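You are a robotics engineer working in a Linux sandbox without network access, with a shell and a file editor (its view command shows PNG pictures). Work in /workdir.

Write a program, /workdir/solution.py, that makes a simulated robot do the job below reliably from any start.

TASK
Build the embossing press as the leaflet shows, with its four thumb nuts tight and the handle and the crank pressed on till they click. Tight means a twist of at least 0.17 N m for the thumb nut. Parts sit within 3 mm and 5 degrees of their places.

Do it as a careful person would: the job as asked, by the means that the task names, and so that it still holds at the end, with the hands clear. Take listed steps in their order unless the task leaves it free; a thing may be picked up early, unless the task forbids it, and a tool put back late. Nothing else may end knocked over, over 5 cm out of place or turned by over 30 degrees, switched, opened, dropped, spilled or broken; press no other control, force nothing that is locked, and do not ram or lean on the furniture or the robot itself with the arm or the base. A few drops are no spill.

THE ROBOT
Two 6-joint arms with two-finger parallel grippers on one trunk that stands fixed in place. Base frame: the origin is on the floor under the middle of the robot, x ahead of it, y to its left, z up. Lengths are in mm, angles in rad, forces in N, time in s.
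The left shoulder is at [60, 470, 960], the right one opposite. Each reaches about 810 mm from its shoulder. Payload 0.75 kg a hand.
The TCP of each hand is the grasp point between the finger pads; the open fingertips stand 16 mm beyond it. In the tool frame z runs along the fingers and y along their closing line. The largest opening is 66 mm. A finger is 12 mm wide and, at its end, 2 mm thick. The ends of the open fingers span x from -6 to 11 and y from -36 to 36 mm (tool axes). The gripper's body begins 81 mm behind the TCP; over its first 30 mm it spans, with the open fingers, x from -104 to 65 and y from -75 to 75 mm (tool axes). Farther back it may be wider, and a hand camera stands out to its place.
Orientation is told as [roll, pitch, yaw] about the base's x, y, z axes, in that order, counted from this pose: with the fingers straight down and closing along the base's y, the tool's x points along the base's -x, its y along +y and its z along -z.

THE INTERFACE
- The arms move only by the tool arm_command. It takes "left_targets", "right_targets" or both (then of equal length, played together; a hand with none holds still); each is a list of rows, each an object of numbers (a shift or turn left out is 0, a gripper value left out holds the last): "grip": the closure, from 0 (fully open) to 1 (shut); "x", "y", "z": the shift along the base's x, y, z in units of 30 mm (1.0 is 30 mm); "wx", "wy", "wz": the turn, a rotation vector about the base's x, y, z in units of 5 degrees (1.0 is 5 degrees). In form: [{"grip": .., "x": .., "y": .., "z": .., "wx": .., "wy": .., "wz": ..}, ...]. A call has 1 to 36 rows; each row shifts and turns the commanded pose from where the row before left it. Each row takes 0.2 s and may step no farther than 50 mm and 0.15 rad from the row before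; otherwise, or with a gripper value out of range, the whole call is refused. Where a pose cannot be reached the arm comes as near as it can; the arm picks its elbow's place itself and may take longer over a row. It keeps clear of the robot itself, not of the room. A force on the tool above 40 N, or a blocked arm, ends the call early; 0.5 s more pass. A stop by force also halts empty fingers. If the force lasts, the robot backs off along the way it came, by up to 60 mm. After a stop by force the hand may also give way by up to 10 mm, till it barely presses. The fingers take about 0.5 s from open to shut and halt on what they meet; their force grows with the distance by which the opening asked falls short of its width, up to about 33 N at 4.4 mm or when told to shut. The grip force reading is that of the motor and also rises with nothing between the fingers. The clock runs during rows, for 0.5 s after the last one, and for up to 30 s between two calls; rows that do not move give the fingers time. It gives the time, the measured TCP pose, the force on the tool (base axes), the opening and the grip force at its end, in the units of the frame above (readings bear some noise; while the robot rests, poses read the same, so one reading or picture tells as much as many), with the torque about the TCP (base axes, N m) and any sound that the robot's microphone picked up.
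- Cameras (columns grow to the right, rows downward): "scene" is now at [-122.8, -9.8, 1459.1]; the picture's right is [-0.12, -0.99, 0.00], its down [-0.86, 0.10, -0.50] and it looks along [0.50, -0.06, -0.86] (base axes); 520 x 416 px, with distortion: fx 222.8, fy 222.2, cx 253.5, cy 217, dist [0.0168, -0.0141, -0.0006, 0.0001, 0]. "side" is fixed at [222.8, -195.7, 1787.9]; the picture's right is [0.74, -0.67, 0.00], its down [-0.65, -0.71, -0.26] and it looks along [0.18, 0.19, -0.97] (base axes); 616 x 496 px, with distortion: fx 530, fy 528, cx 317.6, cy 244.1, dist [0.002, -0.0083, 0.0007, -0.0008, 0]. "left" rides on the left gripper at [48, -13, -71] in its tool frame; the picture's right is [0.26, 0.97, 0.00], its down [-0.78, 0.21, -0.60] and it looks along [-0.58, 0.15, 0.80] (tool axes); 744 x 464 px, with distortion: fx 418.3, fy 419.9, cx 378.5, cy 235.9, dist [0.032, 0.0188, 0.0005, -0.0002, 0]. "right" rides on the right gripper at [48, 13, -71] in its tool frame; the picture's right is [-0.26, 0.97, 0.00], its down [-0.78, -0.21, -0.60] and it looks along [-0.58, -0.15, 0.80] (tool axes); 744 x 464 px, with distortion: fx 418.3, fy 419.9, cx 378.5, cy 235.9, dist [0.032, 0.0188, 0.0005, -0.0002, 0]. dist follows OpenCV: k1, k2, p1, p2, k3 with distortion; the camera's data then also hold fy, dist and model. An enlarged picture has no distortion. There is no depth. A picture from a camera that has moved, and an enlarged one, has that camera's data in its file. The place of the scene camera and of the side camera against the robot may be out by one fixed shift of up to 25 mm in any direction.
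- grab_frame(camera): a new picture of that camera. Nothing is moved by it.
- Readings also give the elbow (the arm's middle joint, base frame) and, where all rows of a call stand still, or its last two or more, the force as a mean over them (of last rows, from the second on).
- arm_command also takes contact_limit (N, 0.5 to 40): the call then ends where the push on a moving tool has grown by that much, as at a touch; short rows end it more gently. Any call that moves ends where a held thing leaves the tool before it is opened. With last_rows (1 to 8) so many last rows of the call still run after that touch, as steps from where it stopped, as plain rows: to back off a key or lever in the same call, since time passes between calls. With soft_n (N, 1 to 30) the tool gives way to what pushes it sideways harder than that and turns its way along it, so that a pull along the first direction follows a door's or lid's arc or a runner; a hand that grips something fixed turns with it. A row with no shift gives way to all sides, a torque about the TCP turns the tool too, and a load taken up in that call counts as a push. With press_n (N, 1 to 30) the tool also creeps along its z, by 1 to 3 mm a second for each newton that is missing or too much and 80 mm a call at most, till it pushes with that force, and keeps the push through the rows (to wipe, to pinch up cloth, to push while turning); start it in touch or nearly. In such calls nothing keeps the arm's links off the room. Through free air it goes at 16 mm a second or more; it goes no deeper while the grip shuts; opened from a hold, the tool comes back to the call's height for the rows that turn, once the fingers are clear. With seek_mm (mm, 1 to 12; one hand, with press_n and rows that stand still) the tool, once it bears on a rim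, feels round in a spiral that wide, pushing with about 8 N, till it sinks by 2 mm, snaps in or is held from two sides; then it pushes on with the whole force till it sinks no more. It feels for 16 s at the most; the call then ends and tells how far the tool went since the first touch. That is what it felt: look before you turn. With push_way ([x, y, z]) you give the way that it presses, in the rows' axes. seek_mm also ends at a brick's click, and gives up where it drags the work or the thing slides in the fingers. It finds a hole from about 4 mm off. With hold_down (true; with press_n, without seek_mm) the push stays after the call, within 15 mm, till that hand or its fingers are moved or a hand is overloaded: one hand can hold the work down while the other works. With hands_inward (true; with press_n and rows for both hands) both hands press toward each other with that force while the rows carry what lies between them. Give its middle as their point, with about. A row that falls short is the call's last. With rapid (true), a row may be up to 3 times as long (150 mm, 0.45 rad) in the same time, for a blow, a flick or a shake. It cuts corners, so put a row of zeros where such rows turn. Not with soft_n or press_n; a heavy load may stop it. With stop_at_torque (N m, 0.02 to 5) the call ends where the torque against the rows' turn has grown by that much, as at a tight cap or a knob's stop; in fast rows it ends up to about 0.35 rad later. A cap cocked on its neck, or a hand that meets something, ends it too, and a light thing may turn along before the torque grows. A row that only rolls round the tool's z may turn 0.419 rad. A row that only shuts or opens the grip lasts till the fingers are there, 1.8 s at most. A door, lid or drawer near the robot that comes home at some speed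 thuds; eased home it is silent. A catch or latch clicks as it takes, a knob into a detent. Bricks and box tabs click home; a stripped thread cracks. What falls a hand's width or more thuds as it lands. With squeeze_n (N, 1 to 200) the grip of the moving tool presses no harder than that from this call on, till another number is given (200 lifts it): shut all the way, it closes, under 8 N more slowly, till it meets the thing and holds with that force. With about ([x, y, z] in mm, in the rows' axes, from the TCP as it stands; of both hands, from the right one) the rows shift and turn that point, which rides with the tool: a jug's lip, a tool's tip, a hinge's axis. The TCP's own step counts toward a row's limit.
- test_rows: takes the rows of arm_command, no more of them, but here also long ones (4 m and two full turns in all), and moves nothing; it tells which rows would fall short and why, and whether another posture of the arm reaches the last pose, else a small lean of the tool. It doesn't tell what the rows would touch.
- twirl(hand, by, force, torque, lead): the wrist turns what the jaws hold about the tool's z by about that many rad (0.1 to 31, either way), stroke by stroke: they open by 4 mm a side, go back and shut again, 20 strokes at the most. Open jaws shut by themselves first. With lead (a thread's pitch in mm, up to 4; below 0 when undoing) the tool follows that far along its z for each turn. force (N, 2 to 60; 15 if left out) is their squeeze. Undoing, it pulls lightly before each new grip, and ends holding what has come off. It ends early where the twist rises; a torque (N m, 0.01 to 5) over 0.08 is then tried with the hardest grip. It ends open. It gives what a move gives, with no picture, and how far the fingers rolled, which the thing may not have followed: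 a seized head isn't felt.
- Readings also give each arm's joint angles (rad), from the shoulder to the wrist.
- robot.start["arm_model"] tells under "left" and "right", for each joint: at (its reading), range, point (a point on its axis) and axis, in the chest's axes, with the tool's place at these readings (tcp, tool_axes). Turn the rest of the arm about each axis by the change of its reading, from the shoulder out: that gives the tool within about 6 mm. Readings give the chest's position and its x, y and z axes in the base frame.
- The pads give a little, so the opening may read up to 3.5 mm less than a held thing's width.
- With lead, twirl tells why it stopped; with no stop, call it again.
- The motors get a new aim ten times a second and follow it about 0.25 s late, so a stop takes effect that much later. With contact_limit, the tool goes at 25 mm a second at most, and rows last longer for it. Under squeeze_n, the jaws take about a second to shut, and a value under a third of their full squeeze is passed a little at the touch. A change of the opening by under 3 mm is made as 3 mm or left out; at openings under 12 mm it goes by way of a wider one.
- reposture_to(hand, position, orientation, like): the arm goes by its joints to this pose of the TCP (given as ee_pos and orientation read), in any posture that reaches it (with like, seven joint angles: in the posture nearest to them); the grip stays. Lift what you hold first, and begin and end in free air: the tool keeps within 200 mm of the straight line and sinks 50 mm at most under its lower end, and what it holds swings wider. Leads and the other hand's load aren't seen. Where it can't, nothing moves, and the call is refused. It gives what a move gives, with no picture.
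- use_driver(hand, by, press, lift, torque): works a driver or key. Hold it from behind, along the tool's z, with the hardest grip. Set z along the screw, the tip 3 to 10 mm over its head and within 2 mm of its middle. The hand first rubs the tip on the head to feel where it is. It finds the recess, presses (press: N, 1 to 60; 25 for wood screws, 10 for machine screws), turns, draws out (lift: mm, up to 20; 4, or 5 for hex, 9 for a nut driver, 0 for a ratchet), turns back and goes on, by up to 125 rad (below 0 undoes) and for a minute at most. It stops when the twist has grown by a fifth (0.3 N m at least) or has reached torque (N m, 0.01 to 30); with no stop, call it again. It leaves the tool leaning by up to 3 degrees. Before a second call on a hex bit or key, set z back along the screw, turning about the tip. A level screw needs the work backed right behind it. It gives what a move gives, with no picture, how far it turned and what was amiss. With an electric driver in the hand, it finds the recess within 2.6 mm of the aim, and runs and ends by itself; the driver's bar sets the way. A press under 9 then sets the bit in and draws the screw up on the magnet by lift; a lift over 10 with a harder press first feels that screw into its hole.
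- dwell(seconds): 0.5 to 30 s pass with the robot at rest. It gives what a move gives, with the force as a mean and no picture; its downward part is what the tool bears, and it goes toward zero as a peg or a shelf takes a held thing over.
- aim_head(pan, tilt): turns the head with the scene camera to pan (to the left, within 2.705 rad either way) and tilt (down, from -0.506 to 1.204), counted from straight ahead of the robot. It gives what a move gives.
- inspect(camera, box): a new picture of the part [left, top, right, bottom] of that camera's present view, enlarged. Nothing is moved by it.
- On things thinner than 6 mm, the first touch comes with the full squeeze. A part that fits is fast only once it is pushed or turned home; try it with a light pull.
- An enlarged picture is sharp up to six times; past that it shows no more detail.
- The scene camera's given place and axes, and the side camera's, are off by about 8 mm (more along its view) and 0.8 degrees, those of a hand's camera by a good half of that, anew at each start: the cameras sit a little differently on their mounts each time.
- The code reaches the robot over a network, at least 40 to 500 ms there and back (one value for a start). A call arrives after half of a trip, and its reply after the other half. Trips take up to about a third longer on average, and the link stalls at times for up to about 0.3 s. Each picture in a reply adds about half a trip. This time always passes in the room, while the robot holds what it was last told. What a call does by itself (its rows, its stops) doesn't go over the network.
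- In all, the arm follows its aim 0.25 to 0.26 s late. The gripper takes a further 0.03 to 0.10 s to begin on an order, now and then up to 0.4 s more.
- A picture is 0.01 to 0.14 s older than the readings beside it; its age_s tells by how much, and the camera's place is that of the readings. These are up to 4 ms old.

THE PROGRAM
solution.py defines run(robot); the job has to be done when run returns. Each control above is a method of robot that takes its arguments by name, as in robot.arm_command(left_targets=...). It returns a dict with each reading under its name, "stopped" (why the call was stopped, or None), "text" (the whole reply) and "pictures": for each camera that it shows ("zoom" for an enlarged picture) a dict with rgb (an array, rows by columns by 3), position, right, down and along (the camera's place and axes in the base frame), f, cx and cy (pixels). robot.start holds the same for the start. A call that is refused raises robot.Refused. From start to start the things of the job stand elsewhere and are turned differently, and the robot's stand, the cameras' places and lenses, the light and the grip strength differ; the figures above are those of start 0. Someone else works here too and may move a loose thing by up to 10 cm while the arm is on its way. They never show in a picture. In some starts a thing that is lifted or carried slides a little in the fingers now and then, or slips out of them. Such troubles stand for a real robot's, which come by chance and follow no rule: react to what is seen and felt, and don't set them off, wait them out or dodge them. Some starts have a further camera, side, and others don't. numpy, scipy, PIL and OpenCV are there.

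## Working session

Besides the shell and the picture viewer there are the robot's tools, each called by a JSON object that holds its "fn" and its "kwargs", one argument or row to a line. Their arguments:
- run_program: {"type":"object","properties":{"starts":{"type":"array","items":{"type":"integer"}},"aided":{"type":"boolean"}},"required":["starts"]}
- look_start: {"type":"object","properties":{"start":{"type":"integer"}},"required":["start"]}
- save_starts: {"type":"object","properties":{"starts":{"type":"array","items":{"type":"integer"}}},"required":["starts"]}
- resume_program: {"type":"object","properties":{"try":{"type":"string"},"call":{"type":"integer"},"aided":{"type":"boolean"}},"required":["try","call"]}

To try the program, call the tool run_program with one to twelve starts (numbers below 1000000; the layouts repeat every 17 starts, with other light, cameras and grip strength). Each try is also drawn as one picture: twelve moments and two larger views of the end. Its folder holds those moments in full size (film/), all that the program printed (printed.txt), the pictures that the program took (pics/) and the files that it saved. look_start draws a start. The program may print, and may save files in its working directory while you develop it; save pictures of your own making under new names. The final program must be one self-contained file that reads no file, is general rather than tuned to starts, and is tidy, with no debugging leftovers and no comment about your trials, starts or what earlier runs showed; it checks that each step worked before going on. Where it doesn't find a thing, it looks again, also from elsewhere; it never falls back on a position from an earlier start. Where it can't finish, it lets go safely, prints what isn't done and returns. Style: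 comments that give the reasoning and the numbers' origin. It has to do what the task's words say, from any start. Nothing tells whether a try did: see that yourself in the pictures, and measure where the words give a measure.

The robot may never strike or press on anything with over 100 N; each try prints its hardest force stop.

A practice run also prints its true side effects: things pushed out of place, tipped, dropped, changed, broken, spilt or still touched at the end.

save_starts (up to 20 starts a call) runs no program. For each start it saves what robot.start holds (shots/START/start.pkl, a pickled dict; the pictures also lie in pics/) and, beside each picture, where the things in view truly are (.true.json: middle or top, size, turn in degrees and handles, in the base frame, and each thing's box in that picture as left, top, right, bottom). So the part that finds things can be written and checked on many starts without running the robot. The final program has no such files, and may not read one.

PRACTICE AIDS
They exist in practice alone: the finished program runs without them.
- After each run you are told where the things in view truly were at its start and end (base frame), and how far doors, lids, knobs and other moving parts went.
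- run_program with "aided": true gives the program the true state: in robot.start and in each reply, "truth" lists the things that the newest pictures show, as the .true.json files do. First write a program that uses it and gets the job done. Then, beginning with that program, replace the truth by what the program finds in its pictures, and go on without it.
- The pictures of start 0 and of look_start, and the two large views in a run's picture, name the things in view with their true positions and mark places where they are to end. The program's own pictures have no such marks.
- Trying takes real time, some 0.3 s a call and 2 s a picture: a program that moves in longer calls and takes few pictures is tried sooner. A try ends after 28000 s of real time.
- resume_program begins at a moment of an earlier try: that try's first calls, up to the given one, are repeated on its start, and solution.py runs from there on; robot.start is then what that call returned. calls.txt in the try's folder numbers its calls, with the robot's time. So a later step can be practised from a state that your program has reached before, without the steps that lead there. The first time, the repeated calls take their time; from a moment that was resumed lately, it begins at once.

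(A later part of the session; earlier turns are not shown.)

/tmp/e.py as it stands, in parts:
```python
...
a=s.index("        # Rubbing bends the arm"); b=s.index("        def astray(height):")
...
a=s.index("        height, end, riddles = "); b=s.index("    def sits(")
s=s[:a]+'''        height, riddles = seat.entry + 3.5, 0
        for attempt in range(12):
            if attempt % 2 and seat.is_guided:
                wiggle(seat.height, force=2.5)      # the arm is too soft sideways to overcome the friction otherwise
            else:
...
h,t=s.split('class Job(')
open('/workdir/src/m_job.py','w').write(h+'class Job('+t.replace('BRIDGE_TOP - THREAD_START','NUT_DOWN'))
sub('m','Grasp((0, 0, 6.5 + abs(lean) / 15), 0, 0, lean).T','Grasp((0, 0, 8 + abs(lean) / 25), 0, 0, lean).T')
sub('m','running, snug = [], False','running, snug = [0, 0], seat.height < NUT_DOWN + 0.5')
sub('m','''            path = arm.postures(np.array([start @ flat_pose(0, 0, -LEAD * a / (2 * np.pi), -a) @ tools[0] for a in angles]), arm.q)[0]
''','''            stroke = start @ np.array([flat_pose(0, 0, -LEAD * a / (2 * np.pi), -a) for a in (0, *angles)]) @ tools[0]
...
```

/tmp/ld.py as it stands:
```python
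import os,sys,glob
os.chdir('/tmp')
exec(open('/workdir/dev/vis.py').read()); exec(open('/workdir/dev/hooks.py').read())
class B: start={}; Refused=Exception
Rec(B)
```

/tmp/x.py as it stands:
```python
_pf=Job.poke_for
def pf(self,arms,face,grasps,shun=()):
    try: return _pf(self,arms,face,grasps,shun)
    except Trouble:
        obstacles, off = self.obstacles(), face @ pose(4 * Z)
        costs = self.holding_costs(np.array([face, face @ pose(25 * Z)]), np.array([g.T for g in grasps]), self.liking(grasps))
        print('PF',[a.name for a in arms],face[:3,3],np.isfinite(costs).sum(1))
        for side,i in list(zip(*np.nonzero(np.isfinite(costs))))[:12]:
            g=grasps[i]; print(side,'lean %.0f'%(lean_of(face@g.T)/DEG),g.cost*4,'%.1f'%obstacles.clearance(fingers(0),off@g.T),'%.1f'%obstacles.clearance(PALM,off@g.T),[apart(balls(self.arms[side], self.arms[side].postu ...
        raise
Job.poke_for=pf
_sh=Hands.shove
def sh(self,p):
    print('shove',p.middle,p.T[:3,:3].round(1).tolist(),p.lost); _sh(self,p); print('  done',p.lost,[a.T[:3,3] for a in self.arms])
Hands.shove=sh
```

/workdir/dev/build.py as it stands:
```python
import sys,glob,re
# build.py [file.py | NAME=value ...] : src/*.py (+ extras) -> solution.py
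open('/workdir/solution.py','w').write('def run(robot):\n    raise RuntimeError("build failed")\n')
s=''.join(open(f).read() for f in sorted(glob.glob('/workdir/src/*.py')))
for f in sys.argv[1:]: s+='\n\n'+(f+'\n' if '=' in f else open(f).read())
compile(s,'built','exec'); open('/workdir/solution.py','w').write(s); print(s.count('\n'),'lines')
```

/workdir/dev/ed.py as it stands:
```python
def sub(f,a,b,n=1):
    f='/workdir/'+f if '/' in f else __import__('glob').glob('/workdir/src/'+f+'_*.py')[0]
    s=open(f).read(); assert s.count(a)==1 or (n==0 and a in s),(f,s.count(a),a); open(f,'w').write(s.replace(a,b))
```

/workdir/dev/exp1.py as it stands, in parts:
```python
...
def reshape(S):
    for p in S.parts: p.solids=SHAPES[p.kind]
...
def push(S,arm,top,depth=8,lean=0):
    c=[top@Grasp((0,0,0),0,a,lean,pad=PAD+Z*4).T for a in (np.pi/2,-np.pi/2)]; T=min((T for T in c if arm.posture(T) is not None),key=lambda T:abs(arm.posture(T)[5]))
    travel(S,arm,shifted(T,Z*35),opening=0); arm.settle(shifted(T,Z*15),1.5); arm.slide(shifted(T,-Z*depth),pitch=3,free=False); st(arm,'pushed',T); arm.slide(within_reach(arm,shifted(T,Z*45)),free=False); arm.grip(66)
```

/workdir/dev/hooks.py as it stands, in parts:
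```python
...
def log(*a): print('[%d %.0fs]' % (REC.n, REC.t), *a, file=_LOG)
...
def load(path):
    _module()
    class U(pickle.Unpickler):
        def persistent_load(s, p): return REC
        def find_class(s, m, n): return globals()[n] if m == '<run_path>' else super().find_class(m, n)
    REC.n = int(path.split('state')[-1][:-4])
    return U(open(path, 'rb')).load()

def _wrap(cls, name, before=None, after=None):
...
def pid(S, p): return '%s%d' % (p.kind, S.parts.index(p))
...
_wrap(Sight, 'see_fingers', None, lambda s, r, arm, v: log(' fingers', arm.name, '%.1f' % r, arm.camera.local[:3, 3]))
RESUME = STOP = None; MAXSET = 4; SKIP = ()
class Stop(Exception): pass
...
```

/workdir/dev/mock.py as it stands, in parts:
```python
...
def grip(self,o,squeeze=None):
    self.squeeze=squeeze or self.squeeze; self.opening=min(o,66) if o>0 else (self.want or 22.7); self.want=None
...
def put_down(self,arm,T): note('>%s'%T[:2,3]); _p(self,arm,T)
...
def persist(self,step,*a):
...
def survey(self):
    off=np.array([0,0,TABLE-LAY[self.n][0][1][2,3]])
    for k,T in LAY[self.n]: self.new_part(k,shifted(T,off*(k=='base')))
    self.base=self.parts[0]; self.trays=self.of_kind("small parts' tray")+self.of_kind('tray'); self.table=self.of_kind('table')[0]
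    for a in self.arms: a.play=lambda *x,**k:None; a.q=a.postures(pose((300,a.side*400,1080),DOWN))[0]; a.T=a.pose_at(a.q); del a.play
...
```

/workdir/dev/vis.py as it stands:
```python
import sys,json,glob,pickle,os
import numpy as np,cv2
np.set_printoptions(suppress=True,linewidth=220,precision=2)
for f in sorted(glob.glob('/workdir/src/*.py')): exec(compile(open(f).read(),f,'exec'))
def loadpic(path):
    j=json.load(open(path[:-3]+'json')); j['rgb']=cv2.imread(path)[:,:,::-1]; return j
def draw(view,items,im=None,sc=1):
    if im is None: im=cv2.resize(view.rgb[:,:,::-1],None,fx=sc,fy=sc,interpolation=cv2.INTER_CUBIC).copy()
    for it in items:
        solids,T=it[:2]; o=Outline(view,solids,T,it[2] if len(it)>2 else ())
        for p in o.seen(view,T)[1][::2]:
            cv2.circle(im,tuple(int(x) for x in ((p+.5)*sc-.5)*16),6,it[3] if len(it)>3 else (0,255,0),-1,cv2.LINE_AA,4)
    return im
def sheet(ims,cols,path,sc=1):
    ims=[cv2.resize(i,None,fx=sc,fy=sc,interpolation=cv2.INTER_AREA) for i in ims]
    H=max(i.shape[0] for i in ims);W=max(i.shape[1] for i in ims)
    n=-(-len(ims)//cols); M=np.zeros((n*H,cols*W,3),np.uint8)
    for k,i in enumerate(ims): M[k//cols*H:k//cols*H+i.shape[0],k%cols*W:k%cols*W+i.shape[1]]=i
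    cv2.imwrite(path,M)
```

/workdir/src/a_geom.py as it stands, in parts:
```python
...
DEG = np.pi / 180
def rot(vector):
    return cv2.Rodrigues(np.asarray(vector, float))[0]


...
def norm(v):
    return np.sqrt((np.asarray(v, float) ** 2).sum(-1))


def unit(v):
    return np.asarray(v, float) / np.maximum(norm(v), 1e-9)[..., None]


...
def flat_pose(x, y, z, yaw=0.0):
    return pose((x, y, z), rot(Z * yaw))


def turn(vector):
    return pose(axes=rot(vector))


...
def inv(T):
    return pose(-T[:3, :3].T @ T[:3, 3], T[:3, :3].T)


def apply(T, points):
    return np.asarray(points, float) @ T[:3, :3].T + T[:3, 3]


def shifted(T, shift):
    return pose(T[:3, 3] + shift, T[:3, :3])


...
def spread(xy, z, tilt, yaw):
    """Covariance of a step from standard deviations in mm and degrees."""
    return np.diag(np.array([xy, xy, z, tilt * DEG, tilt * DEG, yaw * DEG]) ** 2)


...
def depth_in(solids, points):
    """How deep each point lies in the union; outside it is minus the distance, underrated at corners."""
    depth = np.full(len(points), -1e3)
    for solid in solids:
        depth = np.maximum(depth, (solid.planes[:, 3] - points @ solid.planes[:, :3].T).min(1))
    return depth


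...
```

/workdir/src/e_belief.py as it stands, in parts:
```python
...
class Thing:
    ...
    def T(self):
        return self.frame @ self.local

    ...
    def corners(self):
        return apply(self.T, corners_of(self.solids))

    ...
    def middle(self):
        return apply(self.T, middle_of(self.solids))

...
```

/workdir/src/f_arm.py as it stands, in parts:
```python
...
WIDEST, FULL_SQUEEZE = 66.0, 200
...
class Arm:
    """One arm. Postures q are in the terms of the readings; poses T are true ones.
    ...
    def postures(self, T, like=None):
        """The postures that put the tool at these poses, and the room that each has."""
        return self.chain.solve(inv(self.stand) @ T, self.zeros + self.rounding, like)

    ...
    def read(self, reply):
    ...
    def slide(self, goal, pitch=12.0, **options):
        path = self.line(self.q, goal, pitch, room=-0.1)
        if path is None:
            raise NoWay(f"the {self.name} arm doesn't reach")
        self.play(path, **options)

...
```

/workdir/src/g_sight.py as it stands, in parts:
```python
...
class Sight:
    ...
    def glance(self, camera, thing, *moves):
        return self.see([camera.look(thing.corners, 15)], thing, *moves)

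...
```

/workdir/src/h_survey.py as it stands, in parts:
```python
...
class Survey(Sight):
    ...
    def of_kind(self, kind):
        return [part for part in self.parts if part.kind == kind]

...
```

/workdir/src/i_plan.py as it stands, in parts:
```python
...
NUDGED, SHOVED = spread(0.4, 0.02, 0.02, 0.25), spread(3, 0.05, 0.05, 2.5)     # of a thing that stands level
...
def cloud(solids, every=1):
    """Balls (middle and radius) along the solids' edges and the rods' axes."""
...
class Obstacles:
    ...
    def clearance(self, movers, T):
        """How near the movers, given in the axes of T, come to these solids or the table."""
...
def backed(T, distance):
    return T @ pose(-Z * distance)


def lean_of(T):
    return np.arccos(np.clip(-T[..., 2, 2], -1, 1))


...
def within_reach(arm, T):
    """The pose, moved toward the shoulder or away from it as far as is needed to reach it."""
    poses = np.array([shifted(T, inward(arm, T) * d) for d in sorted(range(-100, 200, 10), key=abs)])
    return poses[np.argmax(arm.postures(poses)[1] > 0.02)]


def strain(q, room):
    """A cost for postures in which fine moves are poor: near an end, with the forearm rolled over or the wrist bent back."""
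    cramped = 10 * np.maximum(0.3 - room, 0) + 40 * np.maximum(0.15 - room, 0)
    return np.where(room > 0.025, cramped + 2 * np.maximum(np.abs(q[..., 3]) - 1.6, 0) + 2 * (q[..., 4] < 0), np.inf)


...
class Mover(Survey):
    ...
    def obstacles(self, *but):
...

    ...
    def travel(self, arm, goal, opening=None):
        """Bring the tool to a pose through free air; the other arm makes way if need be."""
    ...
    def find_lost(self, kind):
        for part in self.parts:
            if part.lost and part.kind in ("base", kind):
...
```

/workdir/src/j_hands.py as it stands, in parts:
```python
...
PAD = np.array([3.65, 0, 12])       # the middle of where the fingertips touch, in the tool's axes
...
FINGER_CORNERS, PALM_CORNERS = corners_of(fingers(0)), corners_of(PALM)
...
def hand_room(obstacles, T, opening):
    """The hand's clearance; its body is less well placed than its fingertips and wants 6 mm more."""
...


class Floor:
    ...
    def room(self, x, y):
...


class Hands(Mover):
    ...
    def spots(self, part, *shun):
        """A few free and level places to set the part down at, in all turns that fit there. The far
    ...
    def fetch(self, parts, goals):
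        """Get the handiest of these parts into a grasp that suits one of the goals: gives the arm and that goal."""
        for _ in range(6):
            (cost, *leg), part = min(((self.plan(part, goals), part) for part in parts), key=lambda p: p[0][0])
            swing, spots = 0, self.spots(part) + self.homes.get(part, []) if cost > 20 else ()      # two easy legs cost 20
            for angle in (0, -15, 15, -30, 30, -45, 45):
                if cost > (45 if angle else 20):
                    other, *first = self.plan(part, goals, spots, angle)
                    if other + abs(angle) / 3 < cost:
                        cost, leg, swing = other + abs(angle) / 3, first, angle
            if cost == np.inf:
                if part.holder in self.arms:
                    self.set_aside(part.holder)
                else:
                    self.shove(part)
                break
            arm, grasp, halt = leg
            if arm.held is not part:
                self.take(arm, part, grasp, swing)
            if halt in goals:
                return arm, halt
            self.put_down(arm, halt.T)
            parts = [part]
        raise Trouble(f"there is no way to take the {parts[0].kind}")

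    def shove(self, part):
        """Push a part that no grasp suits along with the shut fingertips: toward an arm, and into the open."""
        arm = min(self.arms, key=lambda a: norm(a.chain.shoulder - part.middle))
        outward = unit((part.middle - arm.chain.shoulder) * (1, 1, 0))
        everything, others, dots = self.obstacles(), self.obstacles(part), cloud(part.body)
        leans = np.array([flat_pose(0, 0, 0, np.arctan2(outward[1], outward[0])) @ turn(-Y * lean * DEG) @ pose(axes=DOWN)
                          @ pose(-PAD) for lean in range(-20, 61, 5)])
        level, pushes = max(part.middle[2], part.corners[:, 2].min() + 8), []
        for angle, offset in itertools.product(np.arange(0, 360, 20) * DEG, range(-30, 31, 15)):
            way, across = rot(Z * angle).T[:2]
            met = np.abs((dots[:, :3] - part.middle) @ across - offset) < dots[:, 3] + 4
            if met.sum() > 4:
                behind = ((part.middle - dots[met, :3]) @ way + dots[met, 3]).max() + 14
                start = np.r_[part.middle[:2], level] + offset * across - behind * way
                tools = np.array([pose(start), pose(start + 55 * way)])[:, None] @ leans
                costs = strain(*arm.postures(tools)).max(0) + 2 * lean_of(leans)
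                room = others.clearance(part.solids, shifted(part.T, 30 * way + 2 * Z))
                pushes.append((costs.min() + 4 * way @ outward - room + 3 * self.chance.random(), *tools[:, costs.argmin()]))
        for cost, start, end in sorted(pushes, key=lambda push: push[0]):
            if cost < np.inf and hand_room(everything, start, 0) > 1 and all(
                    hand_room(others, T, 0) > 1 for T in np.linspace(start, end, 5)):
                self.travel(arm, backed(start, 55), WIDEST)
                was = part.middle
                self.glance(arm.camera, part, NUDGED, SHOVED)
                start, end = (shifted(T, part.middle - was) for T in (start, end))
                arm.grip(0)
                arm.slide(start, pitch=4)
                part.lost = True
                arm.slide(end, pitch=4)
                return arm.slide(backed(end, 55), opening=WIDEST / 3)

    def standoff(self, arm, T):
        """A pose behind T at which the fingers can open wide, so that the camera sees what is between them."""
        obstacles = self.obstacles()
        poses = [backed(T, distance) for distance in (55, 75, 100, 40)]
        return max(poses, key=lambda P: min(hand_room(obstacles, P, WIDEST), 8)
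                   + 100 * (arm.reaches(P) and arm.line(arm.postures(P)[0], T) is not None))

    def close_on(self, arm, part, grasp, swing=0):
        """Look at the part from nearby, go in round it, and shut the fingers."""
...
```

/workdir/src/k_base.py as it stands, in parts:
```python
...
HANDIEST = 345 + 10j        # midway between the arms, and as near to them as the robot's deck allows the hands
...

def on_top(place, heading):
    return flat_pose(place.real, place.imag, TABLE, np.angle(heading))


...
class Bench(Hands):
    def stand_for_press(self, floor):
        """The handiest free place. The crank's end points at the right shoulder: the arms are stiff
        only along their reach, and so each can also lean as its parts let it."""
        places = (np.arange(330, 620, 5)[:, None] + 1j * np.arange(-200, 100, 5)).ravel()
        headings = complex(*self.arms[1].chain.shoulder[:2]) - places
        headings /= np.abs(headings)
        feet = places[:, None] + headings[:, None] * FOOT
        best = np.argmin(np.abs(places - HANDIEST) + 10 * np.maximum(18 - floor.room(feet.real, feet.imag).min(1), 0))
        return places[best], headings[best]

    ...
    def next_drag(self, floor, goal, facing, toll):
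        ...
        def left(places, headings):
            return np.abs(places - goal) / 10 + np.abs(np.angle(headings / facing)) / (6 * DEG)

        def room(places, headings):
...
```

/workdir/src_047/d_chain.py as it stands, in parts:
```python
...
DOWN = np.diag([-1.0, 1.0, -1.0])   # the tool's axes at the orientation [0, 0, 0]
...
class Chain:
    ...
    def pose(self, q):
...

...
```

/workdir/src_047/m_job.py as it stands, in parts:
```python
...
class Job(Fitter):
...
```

```bash
cd /workdir; cat > /tmp/e6.py <<'E'
exec(open('/workdir/dev/ed.py').read())
sub('k','''def on_top(place, heading):''','''def hemmed(places, headings, spare=0):
    """By how much the hand that presses the crank on, 280 mm from the base's middle, would come too near the deck."""
    return np.maximum(200 + spare - (places + 280 * headings).real, 0)


def on_top(place, heading):''')
sub('k','''        best = np.argmin(np.abs(places - HANDIEST) + 10 * np.maximum(18 - floor.room(feet.real, feet.imag).min(1), 0))
''','''        lack = np.maximum(18 - floor.room(feet.real, feet.imag).min(1), 0) + hemmed(places, headings, spare=10)
        best = np.argmin(np.abs(places - HANDIEST) + 10 * lack)
''')
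sub('k','''            return np.abs(places - goal) / 10 + np.abs(np.angle(headings / facing)) / (6 * DEG)
''','''            askew = np.abs(np.angle(headings / facing))
            return np.abs(places - goal) / 10 + askew / (6 * DEG) + hemmed(places, headings) / 2
''')
E
python /tmp/e6.py; cat src/d_chain.py | sed -n 8,72p; cat > /tmp/t.py <<'E'
exec(open('/tmp/ld.py').read())
J=load('/workdir/runs/048_start45/state246.pkl'); a=J.arms[0]; h=J.of_kind('handle')[0]
print(h.middle,h.T[:3,:3].round(2).tolist(),J.trays[0].corners.max(0),J.of_kind('leaflet')[0].corners.min(0))
o=unit((h.middle-a.chain.shoulder)*(1,1,0)); yaw=np.arctan2(o[1],o[0])
for roll in (0,180):
  for lean in (25,30,35,40,45,50,55,60):
    R=rot(Z*yaw)@rot(-Y*lean*DEG)@DOWN@rot(Z*roll*DEG)
    ds=np.arange(650,820,2.); Ts=np.array([pose(a.chain.shoulder*(1,1,0)+o*d+Z*748,R)@pose(-PAD) for d in ds]); q,room=a.postures(Ts)
    print(roll,lean,[ds[room>r].max(initial=0) for r in (0.3,0.15,.025,0)],'palm z %.0f'%(apply(Ts[0],PALM_CORNERS)[:,2].min()-740),'fing z %.1f'%(apply(Ts[0],FINGER_CORNERS)[:,2].min()-740))
E
python /tmp/t.py
```

```text
DOWN = np.diag([-1.0, 1.0, -1.0])   # the tool's axes at the orientation [0, 0, 0]


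def spun(axis, angles, vectors):
    """Vectors turned about one axis, each by its angle."""
    along = (vectors @ axis)[..., None] * axis
    return along + (vectors - along) * np.cos(angles)[..., None] - vectors @ skew(axis) * np.sin(angles)[..., None]


def angle_about(axis, a, b):
    return np.arctan2(-(a @ skew(axis) * b).sum(-1), (a * b).sum(-1) - (a @ axis) * (b @ axis))


class Chain:
    """An arm as its model tells: a turntable, a shoulder, an elbow, and a wrist whose three axes meet."""

    def __init__(self, model, chest):
        self.at = np.array(model["at"])[MOVING]
        self.low, self.high = np.array(model["range"])[MOVING].T
        self.points = np.array(model["point"])[MOVING] + chest
        self.axes = unit(np.array(model["axis"])[MOVING])
        u, _, vt = np.linalg.svd(np.array(model["tool_axes"]).T)
        self.tool = pose(np.array(model["tcp"]) + chest, u @ vt)
        self.shoulder, self.elbow, self.wrist = self.points[[1, 2, 4]]
        self.wrist_in_tool = apply(inv(self.tool), self.wrist)

    def links(self, q):
        """The tool's pose, and a point and the axis of each joint."""
        R, t, points, axes = np.eye(3), np.zeros(3), [], []
        for point, axis, angle in zip(self.points, self.axes, q - self.at):
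            points.append(R @ point + t)
            axes.append(R @ axis)
            R = R @ rot(axis * angle)
            t = points[-1] - R @ point
        return pose(t, R) @ self.tool, np.array(points), np.array(axes)

    def pose(self, q):
        return self.links(q)[0]

    def jacobian(self, q):
        T, points, axes = self.links(q)
        return np.c_[np.cross(axes, T[:3, 3] - points), axes].T

    def solve(self, T, zeros, like=None):
        """The angles for one pose or many, with the elbow up and the forearm rolled like that posture's or else
        not right over; and the room (rad) that each has to a joint's end, a stretched elbow or a straight wrist."""
        a = self.axes
        upper, fore = self.elbow - self.shoulder, self.wrist - self.elbow
        goal = T[..., :3, :3] @ self.wrist_in_tool + T[..., :3, 3] - self.shoulder
        cosine = (norm(goal) ** 2 - upper @ upper - fore @ fore) / (2 * norm(upper) * norm(fore))
        swing = angle_about(a[0], upper + fore, goal)
        bend = np.arccos(np.clip(cosine, -1, 1)) - angle_about(a[2], upper, fore)
        lift = angle_about(a[1], upper + spun(a[2], bend, fore), spun(a[0], -swing, goal))
        across, along = (spun(a[2], -bend, spun(a[1], -lift, spun(a[0], -swing, T[..., :3, :3] @ (axis @ self.tool[:3, :3]))))
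                         for axis in a[4:])
        pitch = np.arccos(np.clip(along @ a[3], -1, 1)) - np.arccos(a[3] @ a[5])
        twist = angle_about(a[3], spun(a[4], pitch, a[5]), along)
        roll = angle_about(a[5], a[4], spun(a[4], -pitch, spun(a[3], -twist, across)))
        q = wrap(self.at + np.stack([swing, lift, bend, twist, pitch, roll], -1))
        keep = np.abs(q[..., 3:4]) < 2 if like is None else np.cos(q[..., 3:4] - like[3]) > 0
        q = np.where(keep, q, q * (1, 1, 1, 1, -1, 1) + (0, 0, 0, np.pi, 0, np.pi))
        straight, q = np.minimum(q[..., 2] - 0.2, np.abs(q[..., 4]) - 0.12), wrap(q - zeros)
        tucked = 0.6 + 3 * np.sin(q[..., 0]) * np.sin(q[..., 1])    # the elbow may stand out 60 mm: a wall is near
        room = np.min([np.minimum(q - self.low, self.high - q).min(-1), straight, tucked], axis=0)
        return q, np.where(cosine < 1, room, -1)
[760.7 218.8 746.3] [[-0.79, 0.1, -0.6], [-0.59, 0.09, 0.8], [0.13, 0.99, -0.01]] [713.7 374.1 753. ] [ 739.7 -259.3  738.4]
0 25 [np.float64(0.0), np.float64(660.0), np.float64(682.0), np.float64(684.0)] palm z 50 fing z 2.3
0 30 [np.float64(0.0), np.float64(674.0), np.float64(696.0), np.float64(700.0)] palm z 42 fing z 2.1
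0 35 [np.float64(0.0), np.float64(686.0), np.float64(708.0), np.float64(712.0)] palm z 33 fing z 1.9
0 40 [np.float64(0.0), np.float64(694.0), np.float64(720.0), np.float64(724.0)] palm z 25 fing z 1.8
0 45 [np.float64(0.0), np.float64(0.0), np.float64(730.0), np.float64(734.0)] palm z 16 fing z 1.7
0 50 [np.float64(0.0), np.float64(0.0), np.float64(736.0), np.float64(740.0)] palm z 8 fing z 1.6
0 55 [np.float64(0.0), np.float64(0.0), np.float64(674.0), np.float64(746.0)] palm z -1 fing z 1.7
0 60 [np.float64(0.0), np.float64(680.0), np.float64(714.0), np.float64(720.0)] palm z -10 fing z 1.7
180 25 [np.float64(0.0), np.float64(0.0), np.float64(0.0), np.float64(0.0)] palm z 37 fing z 2.3
180 30 [np.float64(0.0), np.float64(0.0), np.float64(0.0), np.float64(0.0)] palm z 25 fing z 2.1
180 35 [np.float64(0.0), np.float64(0.0), np.float64(0.0), np.float64(0.0)] palm z 13 fing z 1.9
180 40 [np.float64(0.0), np.float64(0.0), np.float64(0.0), np.float64(0.0)] palm z 2 fing z 1.8
180 45 [np.float64(0.0), np.float64(0.0), np.float64(0.0), np.float64(0.0)] palm z -10 fing z 1.7
180 50 [np.float64(0.0), np.float64(0.0), np.float64(0.0), np.float64(0.0)] palm z -22 fing z 1.6
180 55 [np.float64(0.0), np.float64(0.0), np.float64(682.0), np.float64(690.0)] palm z -33 fing z 1.7
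180 60 [np.float64(0.0), np.float64(0.0), np.float64(720.0), np.float64(726.0)] palm z -44 fing z 1.7
```

```bash
cd /workdir; cat > /tmp/e7.py <<'E'
exec(open('/workdir/dev/ed.py').read())
s=open('/workdir/src/j_hands.py').read(); i=s.index('    def shove('); j=s.index('    def standoff(')
open('/workdir/src/j_hands.py','w').write(s[:i]+'''    def shove(self, part):
        """Move a part that no grasp suits with the shut fingertips, toward an arm and into the open.
        They push it from behind, or press on its nearest end if it is too flat to tip over."""
        arm = min(self.arms, key=lambda a: norm(a.chain.shoulder - part.middle))
        outward = unit((part.middle - arm.chain.shoulder) * (1, 1, 0))
        everything, others, dots = self.obstacles(), self.obstacles(part), cloud(part.body)
        leans = np.array([flat_pose(0, 0, 0, np.arctan2(outward[1], outward[0])) @ turn(-Y * lean * DEG) @ pose(axes=DOWN)
                          @ pose(-PAD) for lean in range(-20, 61, 2)])
        low, high = part.corners.min(0), part.corners.max(0)
        core = np.mgrid[tuple(map(slice, low, high, [2] * 3))].reshape(3, -1).T
        end = min(core[depth_in(part.body, core) > 3], key=lambda point: point @ (outward - Z), default=part.middle)
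        pushes = []
        for way, across in (rot(Z * angle * DEG).T[:2] for angle in range(0, 360, 20)):
            starts = [(end + 2 * outward + 7 * Z, 4)] * int(high[2] - low[2] < 26)
            for offset in range(-30, 31, 15):
                met = np.abs((dots[:, :3] - part.middle) @ across - offset) < dots[:, 3] + 4
                if met.sum() > 4:
                    behind = ((part.middle - dots[met, :3]) @ way + dots[met, 3]).max() + 14
                    starts.append((np.r_[part.middle[:2], max(part.middle[2], low[2] + 8)] + offset * across - behind * way, 0))
            loss = 6 * way @ outward - others.clearance(part.solids, shifted(part.T, 30 * way + 2 * Z))
            for start, force in starts:
                tools = np.array([pose(start), pose(start + 55 * way)])[:, None] @ leans
                costs = 0.3 * strain(*arm.postures(tools)).max(0) + 4 * lean_of(leans)
                pushes.append((costs.min() + loss + 2 * self.chance.random(), force, *tools[:, costs.argmin()]))
        for cost, force, start, goal in sorted(pushes, key=lambda push: push[0]):
            if cost < np.inf and hand_room(everything, shifted(start, 2 * force * Z), 0) > 1 and all(
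                    hand_room(others, T, 0) > 1 for T in np.linspace(start, goal, 5)):
                self.travel(arm, backed(start, 55), WIDEST)
                spot = apply(inv(part.T) @ start, PAD)
                self.glance(arm.camera, part, NUDGED, spread(5, 3, 6, 8))
                start, goal = [within_reach(arm, shifted(T, apply(part.T, spot) - apply(start, PAD))) for T in (start, goal)]
                arm.grip(0)
                arm.slide(backed(start, 15), pitch=5)
                part.lost, part.misses = True, 0
                for T in (start, goal):
                    arm.slide(T, pitch=4, free=False, push=-force * Z)
                return arm.slide(within_reach(arm, shifted(backed(goal, 30), 30 * Z)), opening=WIDEST / 3)

'''+s[j:])
sub('j','            if cost == np.inf:\n','            if cost == np.inf or part.misses > 3:\n')
sub('dev/hooks.py','''RESUME = STOP = None''','''_wrap(Hands, 'shove', lambda s, p: log(' shove', pid(s, p), p.middle))
RESUME = STOP = None''')
E
python /tmp/e7.py; cat >> /tmp/x.py <<'E'
_sl=Arm.slide
def sl(self,T,*a,**k):
    if 'push' in k and k.get('pitch')==4: print('   slide',apply(T,PAD),'lean %.0f'%(lean_of(T)/DEG),k['push'])
    return _sl(self,T,*a,**k)
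Arm.slide=sl
E
(X=/tmp/x.py ONLY=handle,crank,base OMP_NUM_THREADS=1 python dev/mock.py 9 > /tmp/a.txt 2>&1 & X=/tmp/x.py ONLY=handle,base OMP_NUM_THREADS=1 python dev/mock.py 11 > /tmp/b.txt 2>&1; wait); head -14 /tmp/a.txt | cut -c1-300; cat /tmp/b.txt | cut -c1-400
```

```text
## 9 13s cpu 310s sim blo:L8>[310. 330.] bas:R0 bas:R0 AT [ 406. -109.] -136 cra:L53>[382.  60.] cra:R22>45 REPOSTURE press:L25 press:R60 han:L33(0.0)>[355.  72.] han:R23 REPOSTURE>68 press:R0
shove [756. 227. 747.] [[-0.8, 0.1, -0.6], [-0.6, 0.1, 0.8], [0.1, 1.0, -0.0]] False
   slide [722. 218. 761.] lean 40 [-0. -0. -4.]
   slide [670. 237. 761.] lean 40 [-0. -0. -4.]
  done True [array([647., 245., 826.]), array([ 348., -123.,  819.])]
shove [756. 227. 747.] [[-0.8, 0.1, -0.6], [-0.6, 0.1, 0.8], [0.1, 1.0, -0.0]] False
   slide [722. 218. 761.] lean 40 [-0. -0. -4.]
   slide [667. 218. 761.] lean 40 [-0. -0. -4.]
  done True [array([644., 226., 826.]), array([ 348., -123.,  819.])]
## 11 8s cpu 173s sim bas:L15 bas:R30 AT [471. -14.] -138 press:L15 press:R60 REPOSTURE !!there is no way to take the handle refind refind !!there is no way to take the handle FAILED
```

```bash
cd /workdir; python - <<'E'
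exec(open('/workdir/dev/ed.py').read())
sub('j','loss = 6 * way @ outward - others.clearance(','loss = 5 * way @ outward - 3 * others.clearance(')
E
X=/tmp/x.py ONLY=handle,base OMP_NUM_THREADS=1 python dev/mock.py 11 | cut -c1-100; cat > dev/x_handle.py <<'E'
def _steps(self):
    yield 'handle'
    self.survey()
    self.persist(self.calibrate)
    def get():
        self.find_lost('handle'); part = self.of_kind('handle')[0]
        arm, halt = self.fetch([part], self.spots(part)); self.put_down(arm, halt.T)
    self.persist(get)
Job.steps = _steps
E
python dev/build.py dev/hooks.py dev/x_handle.py MAXSET=6
```

```text
shove [756. 227. 747.] [[-0.8, 0.1, -0.6], [-0.6, 0.1, 0.8], [0.1, 1.0, -0.0]] False
   slide [722. 218. 761.] lean 42 [-0. -0. -4.]
   slide [694. 266. 761.] lean 42 [-0. -0. -4.]
  done True [array([670., 274., 825.]), array([ 348., -123.,  819.])]
shove [756. 227. 747.] [[-0.8, 0.1, -0.6], [-0.6, 0.1, 0.8], [0.1, 1.0, -0.0]] False
   slide [722. 218. 761.] lean 42 [-0. -0. -4.]
   slide [694. 266. 761.] lean 42 [-0. -0. -4.]
  done True [array([670., 274., 825.]), array([ 348., -123.,  819.])]
## 11 8s cpu 173s sim bas:L15 bas:R30 AT [471. -14.] -138 press:L15 press:R60 REPOSTURE !!there is n
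2792 lines
```

{"fn": "run_program", "kwargs": {
  "starts": [45,1,16,4,36]
}}

```text
start 45: the program ran to its end; ended at 121 s after 57 calls; force stops 0; side effects: none; picture: runs/049_start45/film.png
truly, at the start (base frame, mm): press base middle [502.0, -17.0, 795.0], turned 122.0 degrees; side frame middle [653.0, 342.0, 782.0], turned -90.0 degrees; side frame middle [653.0, 284.0, 782.0], turned -90.0 degrees; bronze bearing block middle [567.0, 343.0, 760.0], turned -90.0 degrees; bronze bearing block middle [543.0, 283.0, 760.0], turned 2.0 degrees; bronze bearing block middle [567.0, 219.0, 760.0], turned -90.0 degrees; bronze bearing block middle [578.0, 166.0, 760.0], turned -57.0 degrees; pressure pad middle [501.0, 343.0, 751.0], turned -90.0 degrees; pressure pad middle [501.0, 281.0, 751.0], turned -90.0 degrees; plain steel roller middle [676.0, -335.0, 762.0], turned 0.0 degrees; ribbed brass roller middle [620.0, -326.0, 762.0], turned 0.0 degrees; feed plate middle [406.0, -273.0, 764.0], turned 28.0 degrees; feed plate middle [440.0, -475.0, 760.0], turned -4.0 degrees; gear guard middle [653.0, 220.0, 784.0], turned -90.0 degrees; top bridge middle [541.0, -330.0, 759.0], turned -90.0 degrees; thumb nut middle [439.0, 343.0, 753.0], turned -90.0 degrees
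truly, at the end (base frame, mm): press base middle [502.0, -17.0, 795.0], turned 122.0 degrees; side frame middle [653.0, 342.0, 782.0], turned -90.0 degrees; side frame middle [653.0, 284.0, 782.0], turned -90.0 degrees; bronze bearing block middle [567.0, 343.0, 760.0], turned -90.0 degrees; bronze bearing block middle [543.0, 283.0, 760.0], turned 2.0 degrees; bronze bearing block middle [567.0, 219.0, 760.0], turned -90.0 degrees; bronze bearing block middle [578.0, 166.0, 760.0], turned -57.0 degrees; pressure pad middle [501.0, 343.0, 751.0], turned -90.0 degrees; pressure pad middle [501.0, 281.0, 751.0], turned -90.0 degrees; plain steel roller middle [676.0, -335.0, 762.0], turned 0.0 degrees; ribbed brass roller middle [620.0, -326.0, 762.0], turned 0.0 degrees; feed plate middle [406.0, -273.0, 764.0], turned 28.0 degrees; feed plate middle [440.0, -475.0, 760.0], turned -4.0 degrees; gear guard middle [653.0, 220.0, 784.0], turned -90.0 degrees; top bridge middle [541.0, -330.0, 759.0], turned -90.0 degrees; thumb nut middle [439.0, 343.0, 753.0], turned -90.0 degrees
FAILED handle there is no way to take the handle

start 1: the program ran to its end; ended at 137 s after 56 calls; force stops 0; side effects: none; picture: runs/049_start1/film.png
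truly, at the start (base frame, mm): press base middle [580.0, -70.0, 795.0], turned -90.0 degrees; side frame middle [659.0, 300.0, 782.0], turned -90.0 degrees; side frame middle [659.0, 242.0, 782.0], turned -90.0 degrees; bronze bearing block middle [594.0, 293.0, 760.0], turned -177.0 degrees; bronze bearing block middle [573.0, 240.0, 760.0], turned -90.0 degrees; bronze bearing block middle [572.0, 178.0, 760.0], turned -90.0 degrees; bronze bearing block middle [479.0, 35.0, 754.0], turned -134.0 degrees; pressure pad middle [526.0, 293.0, 751.0], turned -158.0 degrees; pressure pad middle [507.0, 240.0, 751.0], turned -90.0 degrees; plain steel roller middle [668.0, -393.0, 762.0], turned -5.0 degrees; ribbed brass roller middle [613.0, -379.0, 762.0], turned -5.0 degrees; feed plate middle [445.0, -307.0, 766.0], turned -95.0 degrees; feed plate middle [435.0, -430.0, 766.0], turned -95.0 degrees; gear guard middle [658.0, 177.0, 784.0], turned -90.0 degrees; top bridge middle [534.0, -376.0, 759.0], turned -95.0 degrees; thumb nut middle [445.0, 302.0, 753.0], turned -90.0 degrees
truly, at the end (base frame, mm): press base middle [580.0, -70.0, 795.0], turned -90.0 degrees; side frame middle [659.0, 300.0, 782.0], turned -90.0 degrees; side frame middle [659.0, 242.0, 782.0], turned -90.0 degrees; bronze bearing block middle [594.0, 293.0, 760.0], turned -177.0 degrees; bronze bearing block middle [573.0, 240.0, 760.0], turned -90.0 degrees; bronze bearing block middle [572.0, 178.0, 760.0], turned -90.0 degrees; bronze bearing block middle [479.0, 35.0, 754.0], turned -134.0 degrees; pressure pad middle [526.0, 293.0, 751.0], turned -158.0 degrees; pressure pad middle [507.0, 240.0, 751.0], turned -90.0 degrees; plain steel roller middle [668.0, -393.0,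 762.0], turned -5.0 degrees; ribbed brass roller middle [613.0, -379.0, 762.0], turned -5.0 degrees; feed plate middle [445.0, -307.0, 766.0], turned -95.0 degrees; feed plate middle [435.0, -430.0, 766.0], turned -95.0 degrees; gear guard middle [658.0, 177.0, 784.0], turned -90.0 degrees; top bridge middle [534.0, -376.0, 759.0], turned -95.0 degrees; thumb nut middle [445.0, 302.0, 753.0], turned -90.0 degrees
FAILED handle there is no way to take the handle

start 16: the program ran to its end; ended at 142 s after 68 calls; force stops 0; side effects: none; picture: runs/049_start16/film.png
truly, at the start (base frame, mm): press base middle [433.0, -138.0, 795.0], turned 29.0 degrees; side frame middle [555.0, 242.0, 782.0], turned -89.0 degrees; side frame middle [556.0, 184.0, 782.0], turned -89.0 degrees; bronze bearing block middle [454.0, 245.0, 760.0], turned 39.0 degrees; bronze bearing block middle [470.0, 179.0, 760.0], turned -89.0 degrees; bronze bearing block middle [471.0, 117.0, 760.0], turned -89.0 degrees; bronze bearing block middle [473.0, 55.0, 760.0], turned -89.0 degrees; pressure pad middle [403.0, 239.0, 751.0], turned -89.0 degrees; pressure pad middle [404.0, 177.0, 751.0], turned -89.0 degrees; plain steel roller middle [575.0, -429.0, 762.0], turned -3.0 degrees; ribbed brass roller middle [520.0, -417.0, 762.0], turned -3.0 degrees; feed plate middle [313.0, -353.0, 764.0], turned 47.0 degrees; feed plate middle [335.0, -535.0, 764.0], turned -53.0 degrees; gear guard middle [557.0, 119.0, 784.0], turned -89.0 degrees; top bridge middle [440.0, -417.0, 759.0], turned -93.0 degrees; thumb nut middle [341.0, 238.0, 753.0], turned -89.0 degrees
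truly, at the end (base frame, mm): press base middle [433.0, -138.0, 795.0], turned 29.0 degrees; side frame middle [555.0, 242.0, 782.0], turned -89.0 degrees; side frame middle [556.0, 184.0, 782.0], turned -89.0 degrees; bronze bearing block middle [454.0, 245.0, 760.0], turned 39.0 degrees; bronze bearing block middle [470.0, 179.0, 760.0], turned -89.0 degrees; bronze bearing block middle [471.0, 117.0, 760.0], turned -89.0 degrees; bronze bearing block middle [473.0, 55.0, 760.0], turned -89.0 degrees; pressure pad middle [403.0, 239.0, 751.0], turned -89.0 degrees; pressure pad middle [404.0, 177.0, 751.0], turned -89.0 degrees; plain steel roller middle [575.0, -429.0, 762.0], turned -3.0 degrees; ribbed brass roller middle [520.0, -417.0, 762.0], turned -3.0 degrees; feed plate middle [313.0, -353.0, 764.0], turned 47.0 degrees; feed plate middle [335.0, -535.0, 764.0], turned -53.0 degrees; gear guard middle [557.0, 119.0, 784.0], turned -89.0 degrees; top bridge middle [440.0, -417.0, 759.0], turned -93.0 degrees; thumb nut middle [341.0, 238.0, 753.0], turned -89.0 degrees
built

start 4: the program ran to its end; ended at 142 s after 56 calls; force stops 0; side effects: none; picture: runs/049_start4/film.png
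truly, at the start (base frame, mm): press base middle [475.0, -64.0, 795.0], turned -89.0 degrees; side frame middle [553.0, 292.0, 782.0], turned -90.0 degrees; side frame middle [553.0, 234.0, 782.0], turned -90.0 degrees; bronze bearing block middle [467.0, 293.0, 760.0], turned -90.0 degrees; bronze bearing block middle [449.0, 221.0, 760.0], turned -162.0 degrees; bronze bearing block middle [467.0, 169.0, 760.0], turned -90.0 degrees; bronze bearing block middle [372.0, 22.0, 754.0], turned 32.0 degrees; pressure pad middle [413.0, 291.0, 751.0], turned -36.0 degrees; pressure pad middle [391.0, 203.0, 751.0], turned -87.0 degrees; plain steel roller middle [576.0, -386.0, 762.0], turned 0.0 degrees; ribbed brass roller middle [520.0, -376.0, 762.0], turned 0.0 degrees; feed plate middle [302.0, -327.0, 764.0], turned -62.0 degrees; feed plate middle [328.0, -466.0, 766.0], turned -66.0 degrees; gear guard middle [553.0, 170.0, 784.0], turned -90.0 degrees; top bridge middle [441.0, -380.0, 759.0], turned -90.0 degrees; thumb nut middle [351.0, 294.0, 753.0], turned 28.0 degrees
truly, at the end (base frame, mm): press base middle [475.0, -64.0, 795.0], turned -89.0 degrees; side frame middle [553.0, 292.0, 782.0], turned -90.0 degrees; side frame middle [553.0, 234.0, 782.0], turned -90.0 degrees; bronze bearing block middle [467.0, 293.0, 760.0], turned -90.0 degrees; bronze bearing block middle [449.0, 221.0, 760.0], turned -162.0 degrees; bronze bearing block middle [467.0, 169.0, 760.0], turned -90.0 degrees; bronze bearing block middle [372.0, 22.0, 754.0], turned 32.0 degrees; pressure pad middle [413.0, 291.0, 751.0], turned -36.0 degrees; pressure pad middle [391.0, 203.0, 751.0], turned -87.0 degrees; plain steel roller middle [576.0, -386.0, 762.0], turned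 0.0 degrees; ribbed brass roller middle [520.0, -376.0, 762.0], turned 0.0 degrees; feed plate middle [302.0, -327.0, 764.0], turned -62.0 degrees; feed plate middle [328.0, -466.0, 766.0], turned -66.0 degrees; gear guard middle [553.0, 170.0, 784.0], turned -90.0 degrees; top bridge middle [441.0, -380.0, 759.0], turned -90.0 degrees; thumb nut middle [351.0, 294.0, 753.0], turned 28.0 degrees
FAILED handle there is no way to take the handle

start 36: the program ran to its end; ended at 204 s after 99 calls; force stops 0; side effects: none; picture: runs/049_start36/film.png
truly, at the start (base frame, mm): press base middle [444.0, -70.0, 795.0], turned -177.0 degrees; side frame middle [553.0, 292.0, 782.0], turned -90.0 degrees; side frame middle [553.0, 234.0, 782.0], turned -90.0 degrees; bronze bearing block middle [467.0, 293.0, 760.0], turned -90.0 degrees; bronze bearing block middle [467.0, 231.0, 760.0], turned -90.0 degrees; bronze bearing block middle [450.0, 170.0, 760.0], turned -168.0 degrees; bronze bearing block middle [467.0, 107.0, 760.0], turned -90.0 degrees; pressure pad middle [401.0, 293.0, 751.0], turned -90.0 degrees; pressure pad middle [385.0, 204.0, 751.0], turned 163.0 degrees; plain steel roller middle [580.0, -401.0, 762.0], turned -1.0 degrees; ribbed brass roller middle [524.0, -391.0, 762.0], turned -1.0 degrees; feed plate middle [315.0, -305.0, 764.0], turned -132.0 degrees; feed plate middle [314.0, -454.0, 764.0], turned 33.0 degrees; gear guard middle [553.0, 170.0, 784.0], turned -90.0 degrees; top bridge middle [444.0, -394.0, 759.0], turned -91.0 degrees; thumb nut middle [339.0, 293.0, 753.0], turned -90.0 degrees
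truly, at the end (base frame, mm): press base middle [444.0, -70.0, 795.0], turned -177.0 degrees; side frame middle [538.0, 309.0, 783.0], turned -64.0 degrees; side frame middle [546.0, 202.0, 776.0], turned -90.0 degrees; bronze bearing block middle [460.0, 289.0, 760.0], turned -90.0 degrees; bronze bearing block middle [461.0, 227.0, 760.0], turned -90.0 degrees; bronze bearing block middle [444.0, 166.0, 760.0], turned -167.0 degrees; bronze bearing block middle [461.0, 103.0, 760.0], turned -90.0 degrees; pressure pad middle [395.0, 289.0, 751.0], turned -90.0 degrees; pressure pad middle [379.0, 200.0, 751.0], turned 164.0 degrees; plain steel roller middle [580.0, -401.0, 762.0], turned -1.0 degrees; ribbed brass roller middle [524.0, -391.0, 762.0], turned -1.0 degrees; feed plate middle [315.0, -305.0, 764.0], turned -132.0 degrees; feed plate middle [314.0, -454.0, 764.0], turned 33.0 degrees; gear guard middle [547.0, 161.0, 785.0], turned -90.0 degrees; top bridge middle [444.0, -394.0, 759.0], turned -91.0 degrees; thumb nut middle [332.0, 288.0, 753.0], turned -90.0 degrees
built
```

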